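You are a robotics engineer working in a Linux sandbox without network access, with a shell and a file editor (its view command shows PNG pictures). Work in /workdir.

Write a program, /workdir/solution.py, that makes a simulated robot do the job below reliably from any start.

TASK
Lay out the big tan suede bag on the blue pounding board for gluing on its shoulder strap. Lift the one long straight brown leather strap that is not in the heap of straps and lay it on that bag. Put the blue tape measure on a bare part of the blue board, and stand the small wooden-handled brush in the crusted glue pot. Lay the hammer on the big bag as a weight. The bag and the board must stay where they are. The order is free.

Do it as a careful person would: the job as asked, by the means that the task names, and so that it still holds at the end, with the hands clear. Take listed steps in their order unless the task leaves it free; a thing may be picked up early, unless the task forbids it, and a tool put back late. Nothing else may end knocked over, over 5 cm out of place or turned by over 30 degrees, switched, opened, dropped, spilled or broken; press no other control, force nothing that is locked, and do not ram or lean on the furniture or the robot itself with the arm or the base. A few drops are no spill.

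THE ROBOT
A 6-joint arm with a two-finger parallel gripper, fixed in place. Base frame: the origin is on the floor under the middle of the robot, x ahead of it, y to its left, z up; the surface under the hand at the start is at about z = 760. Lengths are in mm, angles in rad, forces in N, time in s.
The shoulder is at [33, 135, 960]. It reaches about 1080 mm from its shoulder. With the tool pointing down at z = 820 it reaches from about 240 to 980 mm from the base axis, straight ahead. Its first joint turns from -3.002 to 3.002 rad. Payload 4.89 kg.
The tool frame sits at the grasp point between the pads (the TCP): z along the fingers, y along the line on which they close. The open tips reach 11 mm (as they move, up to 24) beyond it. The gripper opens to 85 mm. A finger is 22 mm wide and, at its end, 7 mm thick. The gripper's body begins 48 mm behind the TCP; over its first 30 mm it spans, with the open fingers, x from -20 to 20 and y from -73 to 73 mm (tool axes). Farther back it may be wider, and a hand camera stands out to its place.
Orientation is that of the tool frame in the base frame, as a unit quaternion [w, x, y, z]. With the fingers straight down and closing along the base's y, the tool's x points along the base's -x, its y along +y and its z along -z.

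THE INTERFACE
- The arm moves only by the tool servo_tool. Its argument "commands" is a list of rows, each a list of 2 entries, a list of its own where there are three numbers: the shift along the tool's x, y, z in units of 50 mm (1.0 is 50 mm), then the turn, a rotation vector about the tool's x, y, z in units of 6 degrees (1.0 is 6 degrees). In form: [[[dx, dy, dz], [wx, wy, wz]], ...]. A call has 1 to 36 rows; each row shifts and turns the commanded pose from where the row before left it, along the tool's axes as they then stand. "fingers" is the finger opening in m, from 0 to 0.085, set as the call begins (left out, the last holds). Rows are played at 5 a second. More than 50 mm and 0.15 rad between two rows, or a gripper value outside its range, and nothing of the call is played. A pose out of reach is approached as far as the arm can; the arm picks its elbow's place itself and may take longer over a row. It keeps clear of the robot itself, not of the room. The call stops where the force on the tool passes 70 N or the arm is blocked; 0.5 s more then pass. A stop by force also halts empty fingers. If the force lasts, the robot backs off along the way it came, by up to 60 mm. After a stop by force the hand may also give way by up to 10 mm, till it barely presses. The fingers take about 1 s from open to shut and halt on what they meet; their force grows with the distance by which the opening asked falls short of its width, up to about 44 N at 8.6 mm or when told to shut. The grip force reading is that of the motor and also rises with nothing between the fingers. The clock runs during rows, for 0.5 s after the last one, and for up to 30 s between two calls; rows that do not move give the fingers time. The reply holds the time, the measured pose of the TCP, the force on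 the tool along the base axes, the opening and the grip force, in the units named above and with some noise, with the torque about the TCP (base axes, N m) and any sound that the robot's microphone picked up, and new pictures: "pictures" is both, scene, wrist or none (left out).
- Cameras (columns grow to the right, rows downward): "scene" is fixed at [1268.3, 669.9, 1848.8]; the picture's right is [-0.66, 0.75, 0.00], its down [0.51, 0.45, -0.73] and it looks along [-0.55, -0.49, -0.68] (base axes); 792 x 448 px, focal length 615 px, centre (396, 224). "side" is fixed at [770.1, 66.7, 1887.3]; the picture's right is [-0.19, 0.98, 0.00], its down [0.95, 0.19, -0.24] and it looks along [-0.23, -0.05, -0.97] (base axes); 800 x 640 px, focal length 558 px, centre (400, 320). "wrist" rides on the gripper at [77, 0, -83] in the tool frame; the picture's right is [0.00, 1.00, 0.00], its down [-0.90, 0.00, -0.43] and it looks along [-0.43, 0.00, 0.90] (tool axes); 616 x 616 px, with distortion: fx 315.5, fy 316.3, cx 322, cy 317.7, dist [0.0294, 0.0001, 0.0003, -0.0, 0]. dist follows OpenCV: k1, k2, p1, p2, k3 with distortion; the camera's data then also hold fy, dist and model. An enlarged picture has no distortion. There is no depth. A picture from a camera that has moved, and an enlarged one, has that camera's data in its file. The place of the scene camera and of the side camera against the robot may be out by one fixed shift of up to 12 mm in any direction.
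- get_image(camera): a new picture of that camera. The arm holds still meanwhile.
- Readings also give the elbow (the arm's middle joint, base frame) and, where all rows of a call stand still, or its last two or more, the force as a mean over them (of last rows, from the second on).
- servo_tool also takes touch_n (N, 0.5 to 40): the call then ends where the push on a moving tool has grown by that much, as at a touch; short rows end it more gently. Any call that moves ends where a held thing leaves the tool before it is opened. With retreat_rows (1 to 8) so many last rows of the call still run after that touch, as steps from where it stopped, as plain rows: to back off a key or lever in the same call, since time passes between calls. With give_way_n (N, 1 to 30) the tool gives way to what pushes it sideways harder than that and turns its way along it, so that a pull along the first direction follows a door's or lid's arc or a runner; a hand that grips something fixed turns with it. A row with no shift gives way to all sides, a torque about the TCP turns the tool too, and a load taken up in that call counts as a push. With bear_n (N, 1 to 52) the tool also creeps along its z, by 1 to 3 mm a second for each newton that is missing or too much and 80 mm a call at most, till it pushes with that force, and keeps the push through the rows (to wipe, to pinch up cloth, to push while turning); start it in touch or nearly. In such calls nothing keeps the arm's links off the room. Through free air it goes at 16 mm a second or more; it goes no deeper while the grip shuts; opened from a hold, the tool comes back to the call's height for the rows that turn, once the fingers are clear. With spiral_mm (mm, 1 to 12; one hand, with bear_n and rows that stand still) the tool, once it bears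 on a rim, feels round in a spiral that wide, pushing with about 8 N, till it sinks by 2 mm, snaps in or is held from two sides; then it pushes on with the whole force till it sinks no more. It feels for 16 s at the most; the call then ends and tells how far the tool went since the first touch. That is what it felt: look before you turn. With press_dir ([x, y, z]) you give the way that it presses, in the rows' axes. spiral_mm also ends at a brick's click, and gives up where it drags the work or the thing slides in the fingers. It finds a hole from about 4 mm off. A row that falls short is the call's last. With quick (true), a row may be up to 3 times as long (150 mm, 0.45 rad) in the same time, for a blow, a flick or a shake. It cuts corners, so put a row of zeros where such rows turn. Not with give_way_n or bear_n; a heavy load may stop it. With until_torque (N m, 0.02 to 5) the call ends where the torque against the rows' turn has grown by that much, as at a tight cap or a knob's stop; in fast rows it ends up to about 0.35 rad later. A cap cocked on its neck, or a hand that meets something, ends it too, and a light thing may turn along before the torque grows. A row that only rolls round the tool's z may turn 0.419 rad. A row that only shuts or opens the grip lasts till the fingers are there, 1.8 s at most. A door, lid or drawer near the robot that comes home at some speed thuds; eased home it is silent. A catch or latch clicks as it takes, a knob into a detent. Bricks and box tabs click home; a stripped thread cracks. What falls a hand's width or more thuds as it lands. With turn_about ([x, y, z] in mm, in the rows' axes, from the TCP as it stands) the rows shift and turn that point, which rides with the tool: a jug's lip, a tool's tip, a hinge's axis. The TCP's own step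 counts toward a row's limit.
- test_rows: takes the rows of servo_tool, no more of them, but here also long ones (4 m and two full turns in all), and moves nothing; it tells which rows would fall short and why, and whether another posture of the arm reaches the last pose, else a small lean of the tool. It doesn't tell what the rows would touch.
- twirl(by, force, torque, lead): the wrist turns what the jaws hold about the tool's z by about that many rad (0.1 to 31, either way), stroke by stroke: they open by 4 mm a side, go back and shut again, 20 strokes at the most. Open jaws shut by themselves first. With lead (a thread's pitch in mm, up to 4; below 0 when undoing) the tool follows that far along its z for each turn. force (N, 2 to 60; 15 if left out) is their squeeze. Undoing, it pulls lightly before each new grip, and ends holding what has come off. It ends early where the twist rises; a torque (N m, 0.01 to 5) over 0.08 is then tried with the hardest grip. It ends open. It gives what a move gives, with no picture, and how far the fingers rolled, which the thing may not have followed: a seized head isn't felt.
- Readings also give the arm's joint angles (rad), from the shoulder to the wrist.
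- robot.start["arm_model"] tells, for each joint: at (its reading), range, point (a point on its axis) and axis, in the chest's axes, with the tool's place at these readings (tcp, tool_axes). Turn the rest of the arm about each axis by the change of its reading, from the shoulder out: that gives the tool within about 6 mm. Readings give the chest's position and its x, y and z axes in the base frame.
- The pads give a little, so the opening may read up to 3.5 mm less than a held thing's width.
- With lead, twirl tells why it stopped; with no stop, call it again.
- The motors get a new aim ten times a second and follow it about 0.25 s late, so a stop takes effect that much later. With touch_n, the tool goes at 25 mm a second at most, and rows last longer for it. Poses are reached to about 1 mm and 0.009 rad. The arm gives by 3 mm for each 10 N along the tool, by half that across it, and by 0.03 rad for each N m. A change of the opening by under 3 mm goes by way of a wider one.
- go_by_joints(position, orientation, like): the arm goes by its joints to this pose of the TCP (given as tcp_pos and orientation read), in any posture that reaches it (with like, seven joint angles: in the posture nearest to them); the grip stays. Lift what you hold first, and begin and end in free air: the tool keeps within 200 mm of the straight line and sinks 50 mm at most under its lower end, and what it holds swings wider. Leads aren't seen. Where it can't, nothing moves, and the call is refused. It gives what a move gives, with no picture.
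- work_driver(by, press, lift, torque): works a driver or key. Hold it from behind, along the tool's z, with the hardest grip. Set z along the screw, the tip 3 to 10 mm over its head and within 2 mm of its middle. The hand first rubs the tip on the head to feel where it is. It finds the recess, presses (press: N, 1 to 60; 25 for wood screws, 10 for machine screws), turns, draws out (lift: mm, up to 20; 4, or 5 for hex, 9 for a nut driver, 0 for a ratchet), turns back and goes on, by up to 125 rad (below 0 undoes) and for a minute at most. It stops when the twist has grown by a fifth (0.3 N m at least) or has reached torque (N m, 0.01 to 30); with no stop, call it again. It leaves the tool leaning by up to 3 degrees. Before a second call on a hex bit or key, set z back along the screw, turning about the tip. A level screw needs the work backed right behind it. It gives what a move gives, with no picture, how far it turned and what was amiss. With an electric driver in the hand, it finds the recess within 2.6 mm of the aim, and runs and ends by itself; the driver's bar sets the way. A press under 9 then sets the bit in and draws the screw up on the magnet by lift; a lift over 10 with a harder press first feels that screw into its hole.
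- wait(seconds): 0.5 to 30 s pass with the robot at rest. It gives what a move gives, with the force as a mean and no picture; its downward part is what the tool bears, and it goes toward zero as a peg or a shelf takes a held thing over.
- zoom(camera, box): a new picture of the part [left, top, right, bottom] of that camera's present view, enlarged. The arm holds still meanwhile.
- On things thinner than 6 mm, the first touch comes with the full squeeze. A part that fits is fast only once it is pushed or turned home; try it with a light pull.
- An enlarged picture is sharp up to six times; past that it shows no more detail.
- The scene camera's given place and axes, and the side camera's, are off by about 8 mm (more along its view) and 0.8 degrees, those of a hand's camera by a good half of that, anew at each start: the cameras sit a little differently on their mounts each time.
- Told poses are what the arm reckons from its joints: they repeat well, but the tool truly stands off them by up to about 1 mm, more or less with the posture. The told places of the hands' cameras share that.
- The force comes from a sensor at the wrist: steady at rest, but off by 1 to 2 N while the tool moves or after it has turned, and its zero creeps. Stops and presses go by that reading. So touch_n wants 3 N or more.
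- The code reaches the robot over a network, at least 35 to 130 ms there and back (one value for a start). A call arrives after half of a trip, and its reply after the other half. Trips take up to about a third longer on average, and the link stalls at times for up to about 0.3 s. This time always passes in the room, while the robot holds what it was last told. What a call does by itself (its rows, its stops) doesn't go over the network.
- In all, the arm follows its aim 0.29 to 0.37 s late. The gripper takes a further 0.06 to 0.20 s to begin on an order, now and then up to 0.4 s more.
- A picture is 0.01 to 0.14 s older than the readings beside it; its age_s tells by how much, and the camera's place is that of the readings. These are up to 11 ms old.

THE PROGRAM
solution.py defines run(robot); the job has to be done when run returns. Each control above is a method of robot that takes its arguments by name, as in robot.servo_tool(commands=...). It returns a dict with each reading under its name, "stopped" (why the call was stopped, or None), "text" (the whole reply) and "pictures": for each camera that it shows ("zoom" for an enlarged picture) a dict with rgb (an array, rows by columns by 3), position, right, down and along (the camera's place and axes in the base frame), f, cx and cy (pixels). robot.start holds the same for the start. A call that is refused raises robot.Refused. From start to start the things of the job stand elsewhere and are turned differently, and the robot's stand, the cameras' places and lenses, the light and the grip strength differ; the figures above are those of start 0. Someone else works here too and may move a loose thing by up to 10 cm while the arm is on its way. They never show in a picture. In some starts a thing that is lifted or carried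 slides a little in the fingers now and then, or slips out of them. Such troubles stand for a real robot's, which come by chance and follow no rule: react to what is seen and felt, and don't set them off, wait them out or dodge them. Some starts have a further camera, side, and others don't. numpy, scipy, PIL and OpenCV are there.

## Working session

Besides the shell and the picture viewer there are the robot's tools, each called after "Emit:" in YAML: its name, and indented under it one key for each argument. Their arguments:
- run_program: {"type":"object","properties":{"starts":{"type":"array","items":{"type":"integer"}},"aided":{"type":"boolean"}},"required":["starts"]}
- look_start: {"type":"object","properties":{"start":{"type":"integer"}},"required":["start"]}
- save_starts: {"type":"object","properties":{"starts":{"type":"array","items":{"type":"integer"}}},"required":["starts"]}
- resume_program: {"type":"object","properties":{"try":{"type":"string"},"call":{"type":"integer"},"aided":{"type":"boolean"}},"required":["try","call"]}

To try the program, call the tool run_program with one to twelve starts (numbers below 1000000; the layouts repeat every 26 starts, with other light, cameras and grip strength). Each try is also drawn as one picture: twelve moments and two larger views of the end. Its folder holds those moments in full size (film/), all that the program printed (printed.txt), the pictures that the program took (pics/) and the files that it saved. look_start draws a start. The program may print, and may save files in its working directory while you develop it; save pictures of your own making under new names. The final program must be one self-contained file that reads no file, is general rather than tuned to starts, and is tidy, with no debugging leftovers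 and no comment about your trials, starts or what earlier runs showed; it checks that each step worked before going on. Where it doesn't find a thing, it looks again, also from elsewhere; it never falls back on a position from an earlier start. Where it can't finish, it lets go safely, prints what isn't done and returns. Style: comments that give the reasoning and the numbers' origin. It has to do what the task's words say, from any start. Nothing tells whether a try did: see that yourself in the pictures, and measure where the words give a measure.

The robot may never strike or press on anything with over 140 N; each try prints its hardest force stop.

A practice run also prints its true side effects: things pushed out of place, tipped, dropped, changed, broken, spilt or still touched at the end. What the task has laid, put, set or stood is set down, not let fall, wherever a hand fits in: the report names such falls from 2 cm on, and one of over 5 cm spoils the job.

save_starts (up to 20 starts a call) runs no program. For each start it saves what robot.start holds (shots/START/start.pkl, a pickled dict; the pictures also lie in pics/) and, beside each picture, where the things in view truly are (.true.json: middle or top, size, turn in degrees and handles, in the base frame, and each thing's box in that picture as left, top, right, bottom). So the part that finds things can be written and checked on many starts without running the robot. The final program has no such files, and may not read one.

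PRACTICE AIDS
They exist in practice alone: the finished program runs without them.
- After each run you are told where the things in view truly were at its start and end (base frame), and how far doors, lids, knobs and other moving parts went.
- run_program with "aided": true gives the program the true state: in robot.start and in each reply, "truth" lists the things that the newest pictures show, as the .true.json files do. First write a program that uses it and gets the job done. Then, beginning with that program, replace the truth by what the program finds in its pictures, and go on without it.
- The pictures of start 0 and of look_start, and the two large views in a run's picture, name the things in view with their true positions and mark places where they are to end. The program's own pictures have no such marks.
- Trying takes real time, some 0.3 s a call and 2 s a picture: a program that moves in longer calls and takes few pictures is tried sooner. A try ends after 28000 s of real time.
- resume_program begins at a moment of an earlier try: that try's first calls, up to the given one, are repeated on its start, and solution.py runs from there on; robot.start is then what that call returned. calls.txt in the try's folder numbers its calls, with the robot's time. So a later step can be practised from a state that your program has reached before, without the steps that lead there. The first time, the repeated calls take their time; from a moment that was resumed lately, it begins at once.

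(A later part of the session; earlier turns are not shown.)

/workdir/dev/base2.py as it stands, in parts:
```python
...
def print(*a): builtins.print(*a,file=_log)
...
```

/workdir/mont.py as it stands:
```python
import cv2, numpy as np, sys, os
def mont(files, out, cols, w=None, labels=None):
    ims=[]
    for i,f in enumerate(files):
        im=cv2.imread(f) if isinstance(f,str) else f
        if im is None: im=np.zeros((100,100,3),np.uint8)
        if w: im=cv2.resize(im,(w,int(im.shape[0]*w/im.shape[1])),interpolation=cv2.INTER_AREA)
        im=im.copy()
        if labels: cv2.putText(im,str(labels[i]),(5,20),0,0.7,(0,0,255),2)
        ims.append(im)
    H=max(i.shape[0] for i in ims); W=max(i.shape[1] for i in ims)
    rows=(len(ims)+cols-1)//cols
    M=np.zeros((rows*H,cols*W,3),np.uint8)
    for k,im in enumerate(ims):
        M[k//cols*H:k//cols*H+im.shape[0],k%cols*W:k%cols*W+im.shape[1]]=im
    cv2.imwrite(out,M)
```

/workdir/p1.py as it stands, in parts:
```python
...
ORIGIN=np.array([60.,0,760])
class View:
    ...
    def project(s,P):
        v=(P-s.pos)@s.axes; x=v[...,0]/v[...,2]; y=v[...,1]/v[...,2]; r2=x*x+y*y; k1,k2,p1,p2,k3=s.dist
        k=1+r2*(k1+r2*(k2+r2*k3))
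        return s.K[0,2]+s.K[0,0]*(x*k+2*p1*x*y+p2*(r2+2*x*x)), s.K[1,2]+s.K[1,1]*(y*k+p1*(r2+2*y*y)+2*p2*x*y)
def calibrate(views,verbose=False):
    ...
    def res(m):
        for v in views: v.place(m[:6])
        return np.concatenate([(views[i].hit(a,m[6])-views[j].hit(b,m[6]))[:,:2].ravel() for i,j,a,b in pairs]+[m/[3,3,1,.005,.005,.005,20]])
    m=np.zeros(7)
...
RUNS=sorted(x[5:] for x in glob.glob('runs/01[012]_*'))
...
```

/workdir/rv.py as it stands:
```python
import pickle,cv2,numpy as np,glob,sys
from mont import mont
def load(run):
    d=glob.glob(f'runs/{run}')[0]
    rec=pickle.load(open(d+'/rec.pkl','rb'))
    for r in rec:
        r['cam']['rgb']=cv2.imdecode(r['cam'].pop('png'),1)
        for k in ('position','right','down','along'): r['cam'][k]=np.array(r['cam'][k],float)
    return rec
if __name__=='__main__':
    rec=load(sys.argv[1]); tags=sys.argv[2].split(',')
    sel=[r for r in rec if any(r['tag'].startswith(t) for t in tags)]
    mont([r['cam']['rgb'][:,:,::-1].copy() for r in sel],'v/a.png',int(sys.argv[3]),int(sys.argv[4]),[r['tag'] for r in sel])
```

```bash
cd /workdir; sed -i 's/views\[i\].hit(a,m\[6\])-views\[j\].hit(b,m\[6\])/views[i].hit(a)-views[j].hit(b)/' p1.py; python3 p1.py | head -12; cat > p2.py <<'E'
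from p1 import *
M=pickle.load(open('mounts.pkl','rb'))
def ortho(v,c,yaw,size,z,res=1.):
    g=(np.mgrid[0:size[0],0:size[1]].transpose(1,2,0)-(np.array(size)-1)/2)*res
    R=np.array([[math.cos(yaw),-math.sin(yaw)],[math.sin(yaw),math.cos(yaw)]])
    P=np.dstack([g@R.T+c[:2],np.full(size,z)]); u,w=v.project(P)
    return cv2.remap(v.rgb,u.astype('f'),w.astype('f'),cv2.INTER_CUBIC)
if __name__=='__main__':
    import sys
    tag,name,z,sx,sy,res,cols=sys.argv[1],sys.argv[2],float(sys.argv[3]),int(sys.argv[4]),int(sys.argv[5]),float(sys.argv[6]),int(sys.argv[7])
    L=[];N=[]
    for run in RUNS[6:]:
        r=[r for r in load(run) if r['tag']==tag][0]; v=View(r['cam'],r['R'],M[run][:6]); t=r['T'][name]
        yaw=math.radians(t['yaw'] if 'bag' not in name else r['T']['pounding board']['yaw']+87)
        im=ortho(v,np.array(t['centre'])-ORIGIN,yaw,(sx,sy),z,res)[:,:,::-1].copy()
        cv2.drawMarker(im,(sy//2,sx//2),(0,0,255),cv2.MARKER_CROSS,9,1); L.append(im); N.append(run[-3:])
    mont(L,'v/a.png',cols,None,N)
E
python3 p2.py hammer "cobbler's hammer" 14 360 240 0.8 8
```

```text
010_start0 959 med 0.27 [ 3.   2.9 -0.5] [-0.41  0.28 -0.53] 0.0
010_start14 1186 med 0.32 [ 0.4 -1.3 -1. ] [-0.16  0.28 -0.05] 0.0
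010_start19 717 med 0.34 [ 1.5  6.2 -3.4] [ 0.47 -0.29  0.19] 0.0
010_start20 814 med 0.29 [ 1.8 -2.9 -7. ] [-0.04 -0.59 -0.05] 0.0
010_start5 1282 med 0.29 [  4.1  -0.3 -12.6] [0.19 0.23 0.28] 0.0
010_start7 919 med 0.42 [-0.2 -2.5  3.3] [ 0.2  -0.13  0.24] 0.0
011_start104 1370 med 0.28 [ 2.5  5.4 -4.7] [ 0.07  0.08 -0.51] 0.0
011_start105 1261 med 0.27 [ 1.8 -0.8 -0.8] [ 0.52 -0.26 -0.05] 0.0
011_start106 1175 med 0.32 [ 5.  -2.3  1.2] [-0.14  0.37 -0.34] 0.0
011_start107 1411 med 0.24 [-2.1  0.7  0.8] [ 0.18  0.1  -0.23] 0.0
011_start108 1132 med 0.34 [-1.6 -2.3 -0.1] [0.23 0.16 0.31] 0.0
011_start109 1574 med 0.29 [-9.   2.7 -0.4] [-0.09 -0.09 -0.54] 0.0
```

View /workdir/v/a.png

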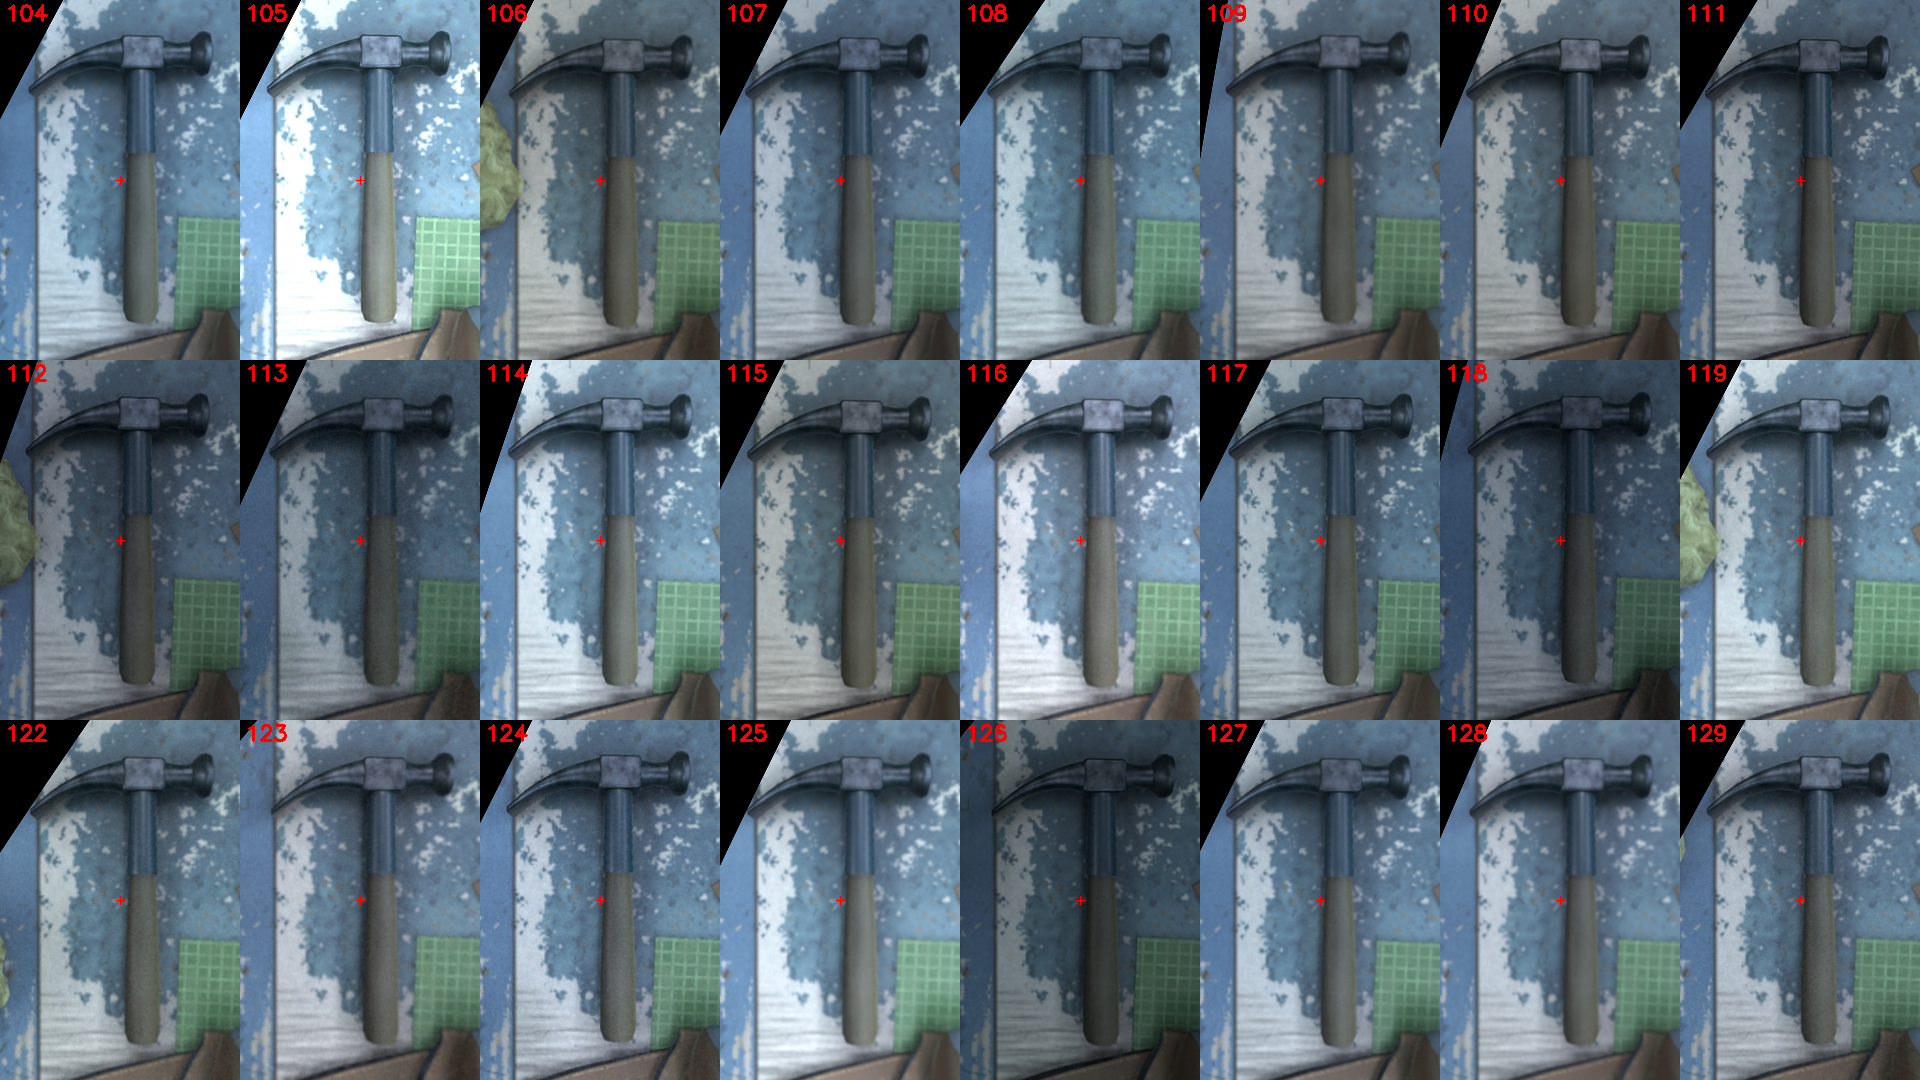

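```bash
cd /workdir; python3 p2.py tape "tape measure" 45 160 160 0.8 12; cp v/a.png v/b.png; python3 p2.py pot "crusted glue pot" 83 160 160 1 12; cp v/a.png v/c.png;  python3 p2.py brush "glue brush" 5 260 80 0.7 24; python3 -c "
import cv2,numpy as np
cv2.imwrite('v/a.png',np.vstack([cv2.imread('v/'+n+'.png') for n in 'bca']))"
```

```text
(no output)
```

View /workdir/v/a.png

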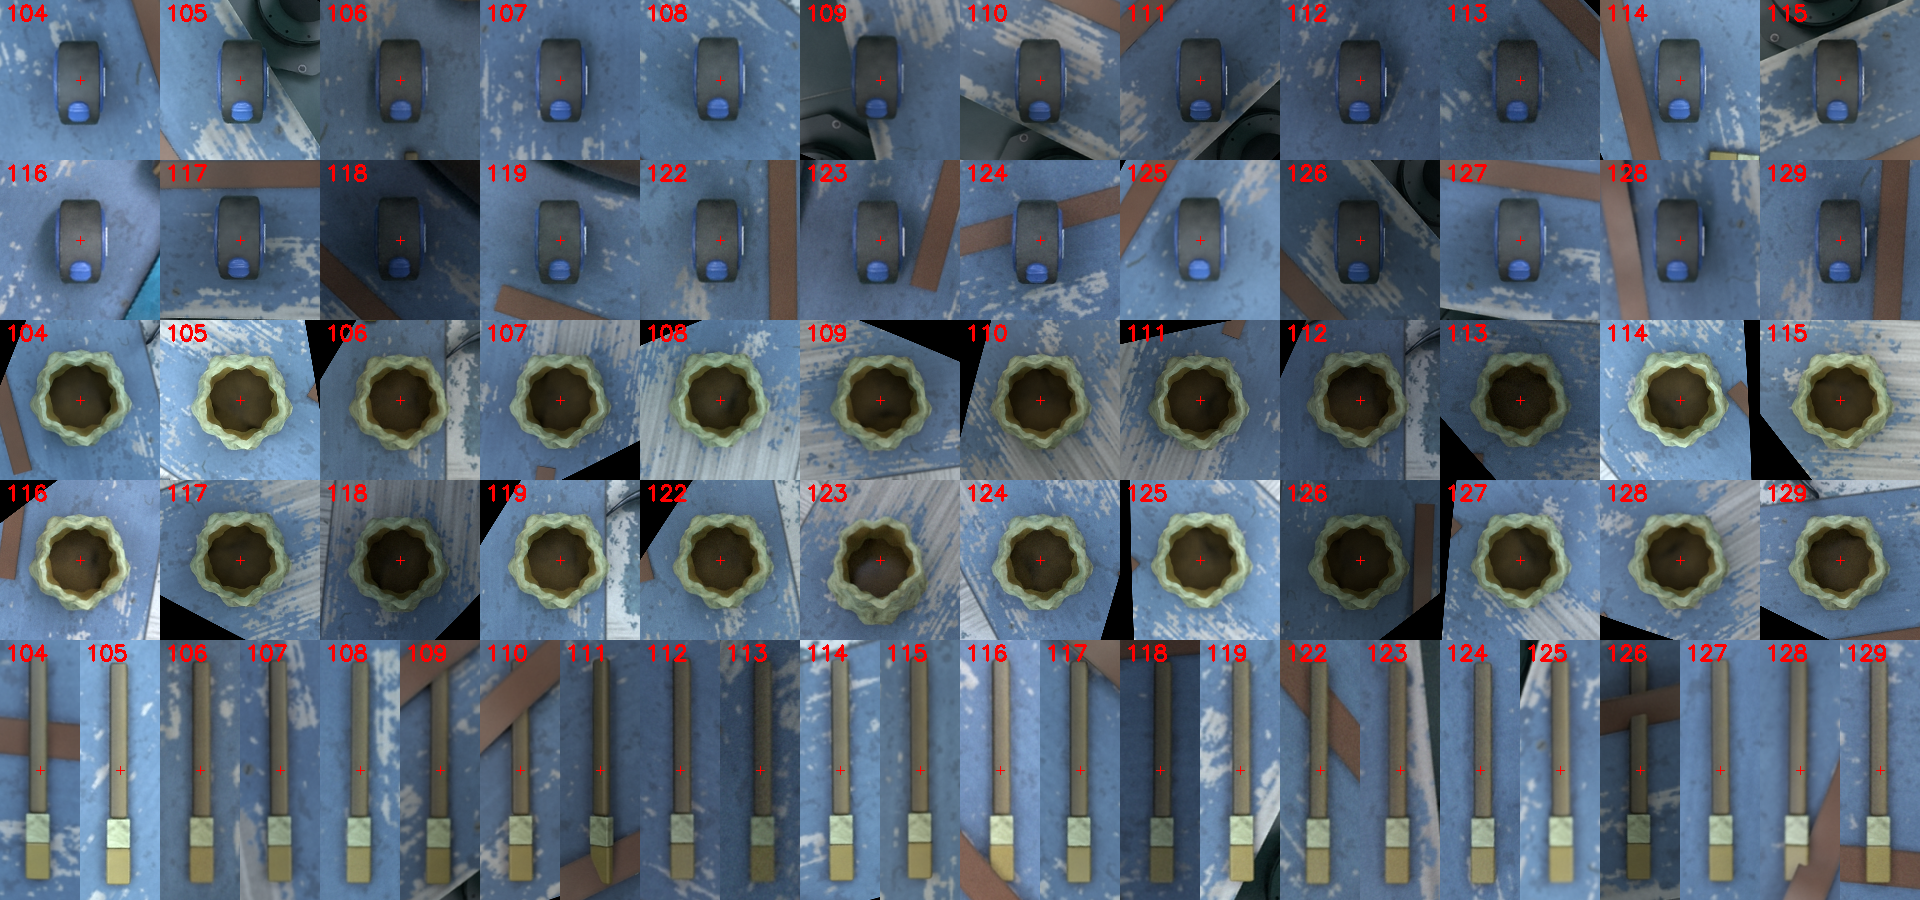

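```bash
cd /workdir; for s in 0 5 7 14 20; do echo $s; grep -B1 -A2 -E "w (30|44|45)\.[0-9] t [0-9.]+ stopped" runs/010_start$s/log.txt | cut -c1-110; done; python3 p2.py bag "suede shoulder bag" 30 320 320 2.2 6
```

```text
0
move [ 354.7 -112.1  799.9] err 1.1 F [-1.0, 1.8, -0.1] w 30.5 t 101.7 None
move [ 354.9 -112.3  785.8] err 15.8 F [-0.8, 0.9, 3.5] w 30.5 t 103.7 stopped in row 7: the force on the tool
move [ 355.1 -112.4  787. ] err 0.4 F [-0.4, 0.3, -0.4] w 30.5 t 104.7 None
grip [ 355.6 -112.5  788.7] F [-0.3, 1.4, 6.8] w 13.2 37.5 t 106.8 None
--
move [ 372.2 -236.9  800.3] err 0.3 F [0.4, -3.6, 3.0] w 44.8 t 143.3 None
move [ 372.4 -237.4  784.3] err 14.3 F [0.4, -0.5, 1.1] w 44.8 t 145.6 stopped in row 8: the force on the tool
move [ 372.2 -237.4  786. ] err 0.4 F [-0.3, 0.2, -0.6] w 44.8 t 146.5 None
grip [ 372.2 -237.4  786.3] F [-0.4, -0.7, 0.7] w 0.0 32.2 t 148.2 None
5
move [357.6  -5.5 799.8] err 0.6 F [-2.7, 7.8, 7.4] w 30.5 t 111.3 None
move [358.6  -4.9 783.4] err 13.4 F [1.2, -1.3, 1.1] w 30.5 t 113.4 stopped in row 8: the force on the tool ch
move [358.6  -4.6 784.8] err 0.3 F [0.1, -0.2, -0.1] w 30.5 t 114.3 None
grip [358.6  -4.7 784.8] F [1.1, -0.1, 0.3] w 12.8 24.4 t 116.1 None
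--
move [400.3 305.6 799.9] err 1.1 F [-7.0, 15.0, 9.3] w 45.2 t 156.0 None
move [400.4 304.5 781.7] err 11.7 F [0.5, 0.4, 1.0] w 45.2 t 158.2 stopped in row 8: the force on the tool cha
move [400.4 304.6 783.7] err 0.1 F [-0.2, 0.8, 0.1] w 45.2 t 159.1 None
grip [400.4 304.6 784.1] F [0.0, 0.7, 0.3] w 3.5 24.0 t 160.8 None
7
move [515.6 176.  800.1] err 0.5 F [-1.1, -2.1, 6.0] w 30.3 t 102.5 None
move [515.2 176.  783.4] err 13.4 F [0.3, 0.6, 0.4] w 30.3 t 104.8 stopped in row 9: the force on the tool cha
move [515.1 176.2 784.4] err 0.5 F [0.7, 0.2, -0.2] w 30.3 t 105.7 None
grip [515.1 176.2 784.4] F [0.6, -0.2, -0.2] w 6.8 43.4 t 107.4 None
--
move [277.8 281.9 800. ] err 0.1 F [2.5, 1.4, -6.2] w 44.9 t 144.0 None
move [278.2 282.  781.7] err 11.7 F [0.2, 0.1, 1.7] w 44.9 t 146.4 stopped in row 9: the force on the tool cha
move [278.4 282.2 783.7] err 0.3 F [0.3, 0.1, -0.2] w 44.9 t 147.3 None
grip [278.6 282.4 784. ] F [0.3, 0.0, 0.5] w 3.1 43.7 t 149.2 None
14
move [135.2 424.2 800.1] err 0.4 F [-3.2, 5.8, 7.7] w 44.7 t 139.2 None
move [135.2 424.4 782.4] err 12.4 F [0.4, -0.3, 1.1] w 45.3 t 141.4 stopped in row 9: the force on the tool ch
move [135.1 424.5 784.3] err 0.2 F [0.0, -0.2, 0.8] w 45.3 t 142.4 None
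grip [135.1 424.5 784.7] F [0.3, -0.3, 2.3] w 3.3 25.9 t 144.5 None
20
move [ 465.1 -169.3  800.9] err 1.5 F [3.3, 2.1, 0.9] w 30.4 t 96.5 None
move [ 465.  -170.6  783.3] err 13.3 F [-0.3, 0.3, 0.5] w 30.4 t 98.8 stopped in row 9: the force on the tool 
move [ 465.5 -170.8  784.3] err 0.7 F [0.0, 0.4, 0.0] w 30.4 t 99.7 None
grip [ 465.5 -170.8  784.4] F [0.1, 0.3, 0.2] w 12.8 36.2 t 101.2 None
--
move [395.7 106.1 800.8] err 0.9 F [8.6, 5.3, 1.9] w 44.8 t 140.6 None
move [395.6 105.6 781.4] err 11.4 F [0.2, 0.1, 1.5] w 44.8 t 143.0 stopped in row 9: the force on the tool cha
move [395.4 105.6 783.7] err 0.4 F [0.1, -0.3, -0.2] w 44.8 t 143.9 None
grip [395.5 105.5 784. ] F [-0.4, -0.3, 0.6] w 3.2 36.6 t 145.8 None
```

View /workdir/v/a.png

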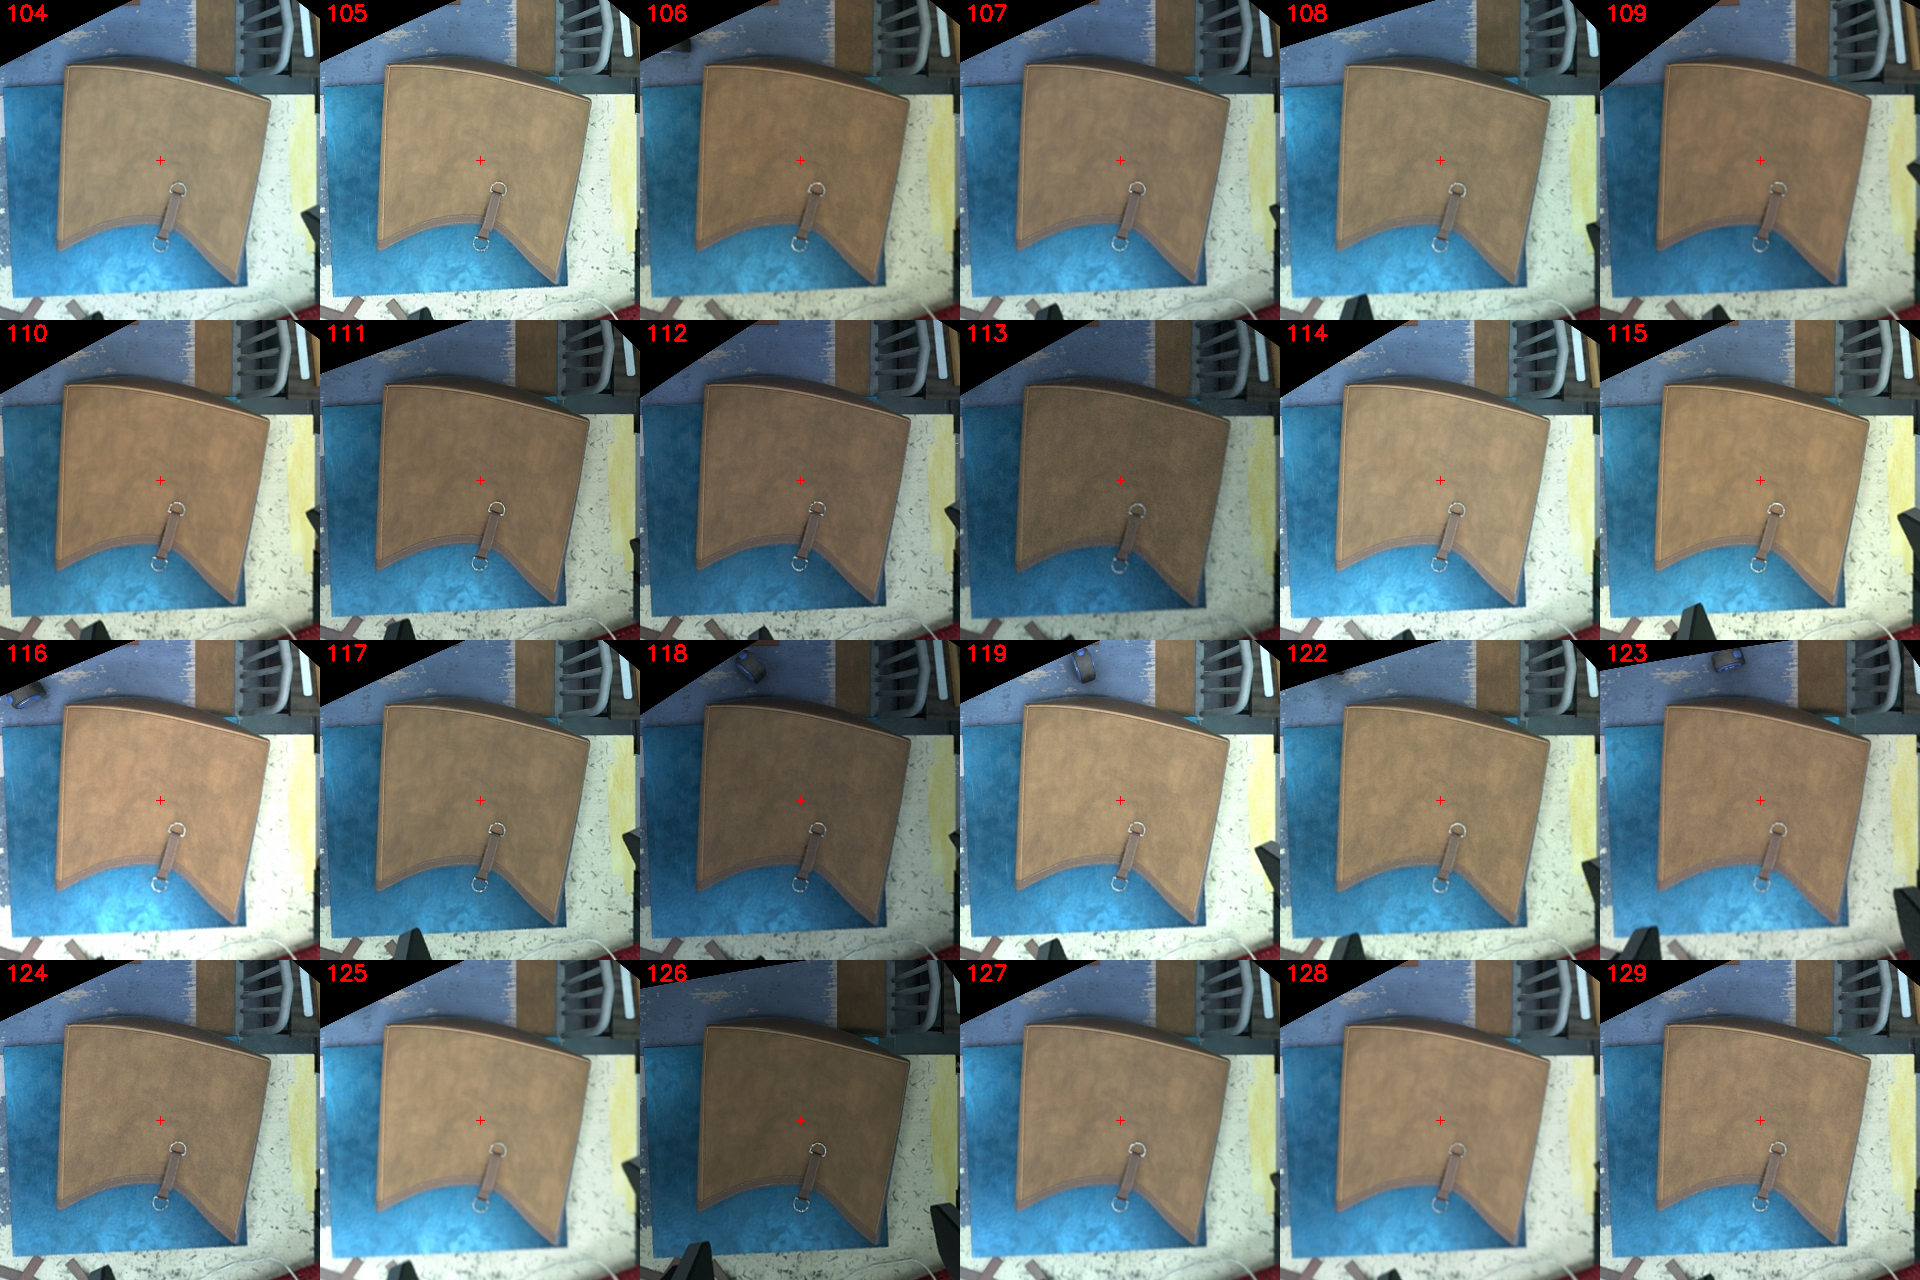

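```bash
cd /workdir; cat > p3.py <<'E'
from p2 import *
def feat(rgb):
    l=np.log(rgb.astype('f')+4); return np.stack([l[...,0]-l[...,1],l[...,2]-l[...,1],l.mean(-1)],-1)
S={}
def samp(v,c,yaw,off,size,z):
    c=np.array(c,float)-ORIGIN; c[:2]+=np.array([[math.cos(yaw),-math.sin(yaw)],[math.sin(yaw),math.cos(yaw)]])@off
    im=ortho(v,c,yaw,size,z); return np.median(feat(im).reshape(-1,3),0)
for run in RUNS[6:]:
    rec=load(run); R={r['tag']:(View(r['cam'],r['R'],M[run][:6]),r['T']) for r in rec}
    v,T=R['bag']; by=math.radians(T['pounding board']['yaw']+87); B=T['suede shoulder bag']['centre']
    ref=samp(v,B,by,(-30,0),(250,300),30); S.setdefault('bag raw',[]).append(ref)
    def add(n,x): S.setdefault(n,[]).append(x-ref)
    add('board',samp(v,B,by,(-50,-280),(120,80),10)); add('board far',samp(v,B,by,(230,-50),(60,80),10)); add('paint',samp(v,B,by,(-250,-100),(30,100),0));add('chair',samp(v,B,by,(-270,115),(40,40),0))
    add('binding',samp(v,B,by,(137,-60),(6,10),15))
    for tg in ('',' low'):
        v,T=R['hammer'+tg]; t=T["cobbler's hammer"]; y=math.radians(t['yaw'])
        if not tg: add('grip',samp(v,t['centre'],y,(50,17),(100,16),14)); add('greyblue',samp(v,t['centre'],y,(0,60),(100,40),0));add('white',samp(v,t['centre'],y,(80,-30),(20,30),0))
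        add('shank'+tg,samp(v,t['centre'],y,(-55,17),(50,16),14)); add('head'+tg,samp(v,t['centre'],y,(-103,17),(16,90),14))
        v,T=R['tape'+tg]; t=T['tape measure']; y=math.radians(t['yaw'])
        add('case'+tg,samp(v,t['centre'],y,(-8,0),(30,20),55))
        if not tg: add('button',samp(v,t['centre'],y,(24,1),(9,11),45)); add('paint2',samp(v,t['centre'],y,(0,0),(140,140),0))
        v,T=R['brush'+tg]; t=T['glue brush']; y=math.radians(t['yaw'])
        add('handle'+tg,samp(v,t['centre'],y,(-10,-1),(70,6),6)); add('ferrule'+tg,samp(v,t['centre'],y,(42,-1),(12,8),6)); add('bristle'+tg,samp(v,t['centre'],y,(63,-1),(14,8),6))
    v,T=R['pot']; t=T['crusted glue pot']; y=math.radians(t['yaw'])
    add('glue',samp(v,t['centre'],y,(0,0),(40,40),83)); add('crust',samp(v,t['centre'],y,(0,42),(20,6),83))
    v,T=R['strap']; c=np.array(T['long shoulder strap']['own_corners']); d=c[1]-c[0]; y=math.atan2(d[1],d[0])
    for o in (-250,0,250): add('strap',samp(v,c.mean(0),y,(o,0),(120,14),2))
for k,x in S.items():
    x=np.array(x); print(f'{k:12s}',np.median(x,0).round(2),'sd',x.std(0).round(3),'min',x.min(0).round(2),'max',x.max(0).round(2))
E
python3 p3.py
```

```text
bag raw      [ 0.13 -0.23  4.82] sd [0.024 0.022 0.194] min [ 0.08 -0.28  4.31] max [ 0.18 -0.2   5.05]
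board        [-0.95  0.51 -0.3 ] sd [0.027 0.011 0.077] min [-1.03  0.48 -0.44] max [-0.91  0.53 -0.17]
board far    [-0.91  0.49  0.07] sd [0.019 0.023 0.07 ] min [-0.94  0.43 -0.1 ] max [-0.87  0.53  0.19]
paint        [-0.38  0.46 -0.27] sd [0.011 0.005 0.057] min [-0.41  0.44 -0.42] max [-0.35  0.47 -0.17]
chair        [-0.  -0.  -0.4] sd [0.008 0.006 0.08 ] min [-0.02 -0.02 -0.53] max [ 0.01  0.   -0.28]
binding      [-0.05  0.15 -0.05] sd [0.007 0.011 0.023] min [-0.07  0.12 -0.1 ] max [-0.04  0.17 -0.01]
grip         [-0.18  0.21 -0.25] sd [0.006 0.009 0.094] min [-0.19  0.18 -0.42] max [-0.17  0.22  0.06]
greyblue     [-0.38  0.38  0.01] sd [0.009 0.008 0.081] min [-0.39  0.36 -0.15] max [-0.35  0.39  0.28]
white        [-0.22  0.28  0.45] sd [0.022 0.012 0.08 ] min [-0.23  0.23  0.26] max [-0.11  0.29  0.59]
shank        [-0.37  0.42 -0.4 ] sd [0.011 0.005 0.083] min [-0.39  0.41 -0.57] max [-0.35  0.43 -0.09]
head         [-0.3   0.38 -0.37] sd [0.007 0.007 0.075] min [-0.31  0.37 -0.5 ] max [-0.28  0.4  -0.11]
case         [-0.23  0.27 -0.43] sd [0.014 0.007 0.091] min [-0.26  0.25 -0.62] max [-0.2   0.28 -0.3 ]
button       [-0.52  0.74 -0.17] sd [0.03  0.023 0.114] min [-0.6   0.69 -0.47] max [-0.48  0.78  0.01]
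paint2       [-0.37  0.45 -0.19] sd [0.015 0.045 0.104] min [-0.4   0.32 -0.52] max [-0.33  0.47 -0.08]
handle       [-0.11  0.08 -0.24] sd [0.011 0.027 0.109] min [-0.12 -0.02 -0.53] max [-0.08  0.13  0.01]
ferrule      [-0.22  0.05  0.26] sd [0.014 0.024 0.095] min [-0.26  0.01  0.  ] max [-0.2   0.12  0.42]
bristle      [-0.09 -0.14 -0.02] sd [0.009 0.059 0.117] min [-0.11 -0.27 -0.35] max [-0.08  0.02  0.17]
shank low    [-0.4   0.42 -0.46] sd [0.016 0.005 0.076] min [-0.43  0.41 -0.61] max [-0.37  0.44 -0.28]
head low     [-0.35  0.4  -0.75] sd [0.015 0.006 0.072] min [-0.38  0.38 -0.86] max [-0.33  0.41 -0.57]
case low     [-0.22  0.27 -0.4 ] sd [0.011 0.007 0.097] min [-0.25  0.25 -0.72] max [-0.2   0.28 -0.25]
handle low   [-0.11  0.09 -0.24] sd [0.013 0.038 0.108] min [-0.14 -0.02 -0.48] max [-0.08  0.16 -0.04]
ferrule low  [-0.22  0.06  0.27] sd [0.016 0.029 0.101] min [-0.26  0.01  0.07] max [-0.21  0.11  0.43]
bristle low  [-0.1  -0.13  0.  ] sd [0.012 0.069 0.124] min [-0.12 -0.28 -0.27] max [-0.08 -0.03  0.15]
glue         [-0.01 -0.21 -1.08] sd [0.009 0.037 0.101] min [-0.03 -0.27 -1.4 ] max [ 0.01 -0.12 -0.92]
crust        [-0.25  0.06  0.18] sd [0.017 0.028 0.115] min [-0.28  0.03 -0.07] max [-0.22  0.17  0.35]
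strap        [ 0.05  0.13 -0.27] sd [0.022 0.013 0.1  ] min [-0.01  0.1  -0.53] max [0.09 0.17 0.  ]
```

```bash
cd /workdir; cat > p4.py <<'E'
from p2 import *
import matplotlib
E
cat > p4.py <<'E'
from p2 import *
acc=None; zs=np.arange(0,110,3.)
for run in RUNS[6:30:2]:
    rec=load(run); T=rec[-1]['T']; by=math.radians(T['pounding board']['yaw']+87); B=np.array(T['suede shoulder bag']['centre'])-ORIGIN
    vs=[View(r['cam'],r['R'],M[run][:6]) for r in rec if r['tag'] in('survey','bag','strap')]
    for v in vs: v.rgb=v.rgb.copy(); v.rgb[370:]=0
    C=[]
    for z in zs:
        ims=[ortho(v,B,by,(300,300),z,2.2).astype('f') for v in vs]; ok=[cv2.erode((i.sum(-1)>0).astype('u1'),np.ones((15,15))) for i in ims]
        hp=[]
        for i in ims:
            g=np.log(i.mean(-1)+4); g=cv2.GaussianBlur(g,(0,0),0.8)-cv2.GaussianBlur(g,(0,0),4); hp.append(g/np.sqrt(cv2.GaussianBlur(g*g,(0,0),4)+1e-5))
        s=0;n=1e-3
        for i,j in itertools.combinations(range(len(vs)),2):
            o=ok[i]*ok[j]; s=s+hp[i]*hp[j]*o; n=n+o
        C.append(cv2.GaussianBlur((s/n).astype('f'),(0,0),2))
    acc=np.array(C) if acc is None else acc+np.array(C)
Z=zs[acc.argmax(0)]; np.save('bagz.npy',Z)
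im=cv2.applyColorMap((Z*2.3).astype('u1'),cv2.COLORMAP_JET); im=cv2.resize(im,None,fx=3,fy=3,interpolation=cv2.INTER_NEAREST)
for i in range(13,300,18):
    for j in range(13,300,18): cv2.putText(im,str(int(Z[i,j])),(j*3-10,i*3+5),0,0.45,(255,255,255),1)
v=[v for v,r in zip(vs,[r for r in rec if r['tag'] in('survey','bag','strap')]) if r['tag']=='bag'][0]
g=(np.mgrid[0:900,0:900].transpose(1,2,0)-449.5)*2.2/3; R=np.array([[math.cos(by),-math.sin(by)],[math.sin(by),math.cos(by)]])
u,w=v.project(np.dstack([g@R.T+B[:2],cv2.resize(cv2.medianBlur(Z.astype('f'),5),(900,900))])); o=cv2.remap(v.rgb,u.astype('f'),w.astype('f'),1)[:,:,::-1].copy()
for k in range(-300,301,100):
    p=int(449.5+k*3/2.2)
    for I in (im,o): cv2.line(I,(p,0),(p,900),(0,0,0),1); cv2.line(I,(0,p),(900,p),(0,0,0),1); cv2.putText(I,str(k),(p+2,12),0,0.5,(0,0,255)); cv2.putText(I,str(k),(2,p-2),0,0.5,(0,0,255))
cv2.imwrite('v/a.png',np.hstack([im,o]))
E
time python3 p4.py
```

```text
/workdir/p2.py:7: RuntimeWarning: overflow encountered in cast
  return cv2.remap(v.rgb,u.astype('f'),w.astype('f'),cv2.INTER_CUBIC)

real	1m5.909s
user	1m4.617s
sys	0m1.128s
```

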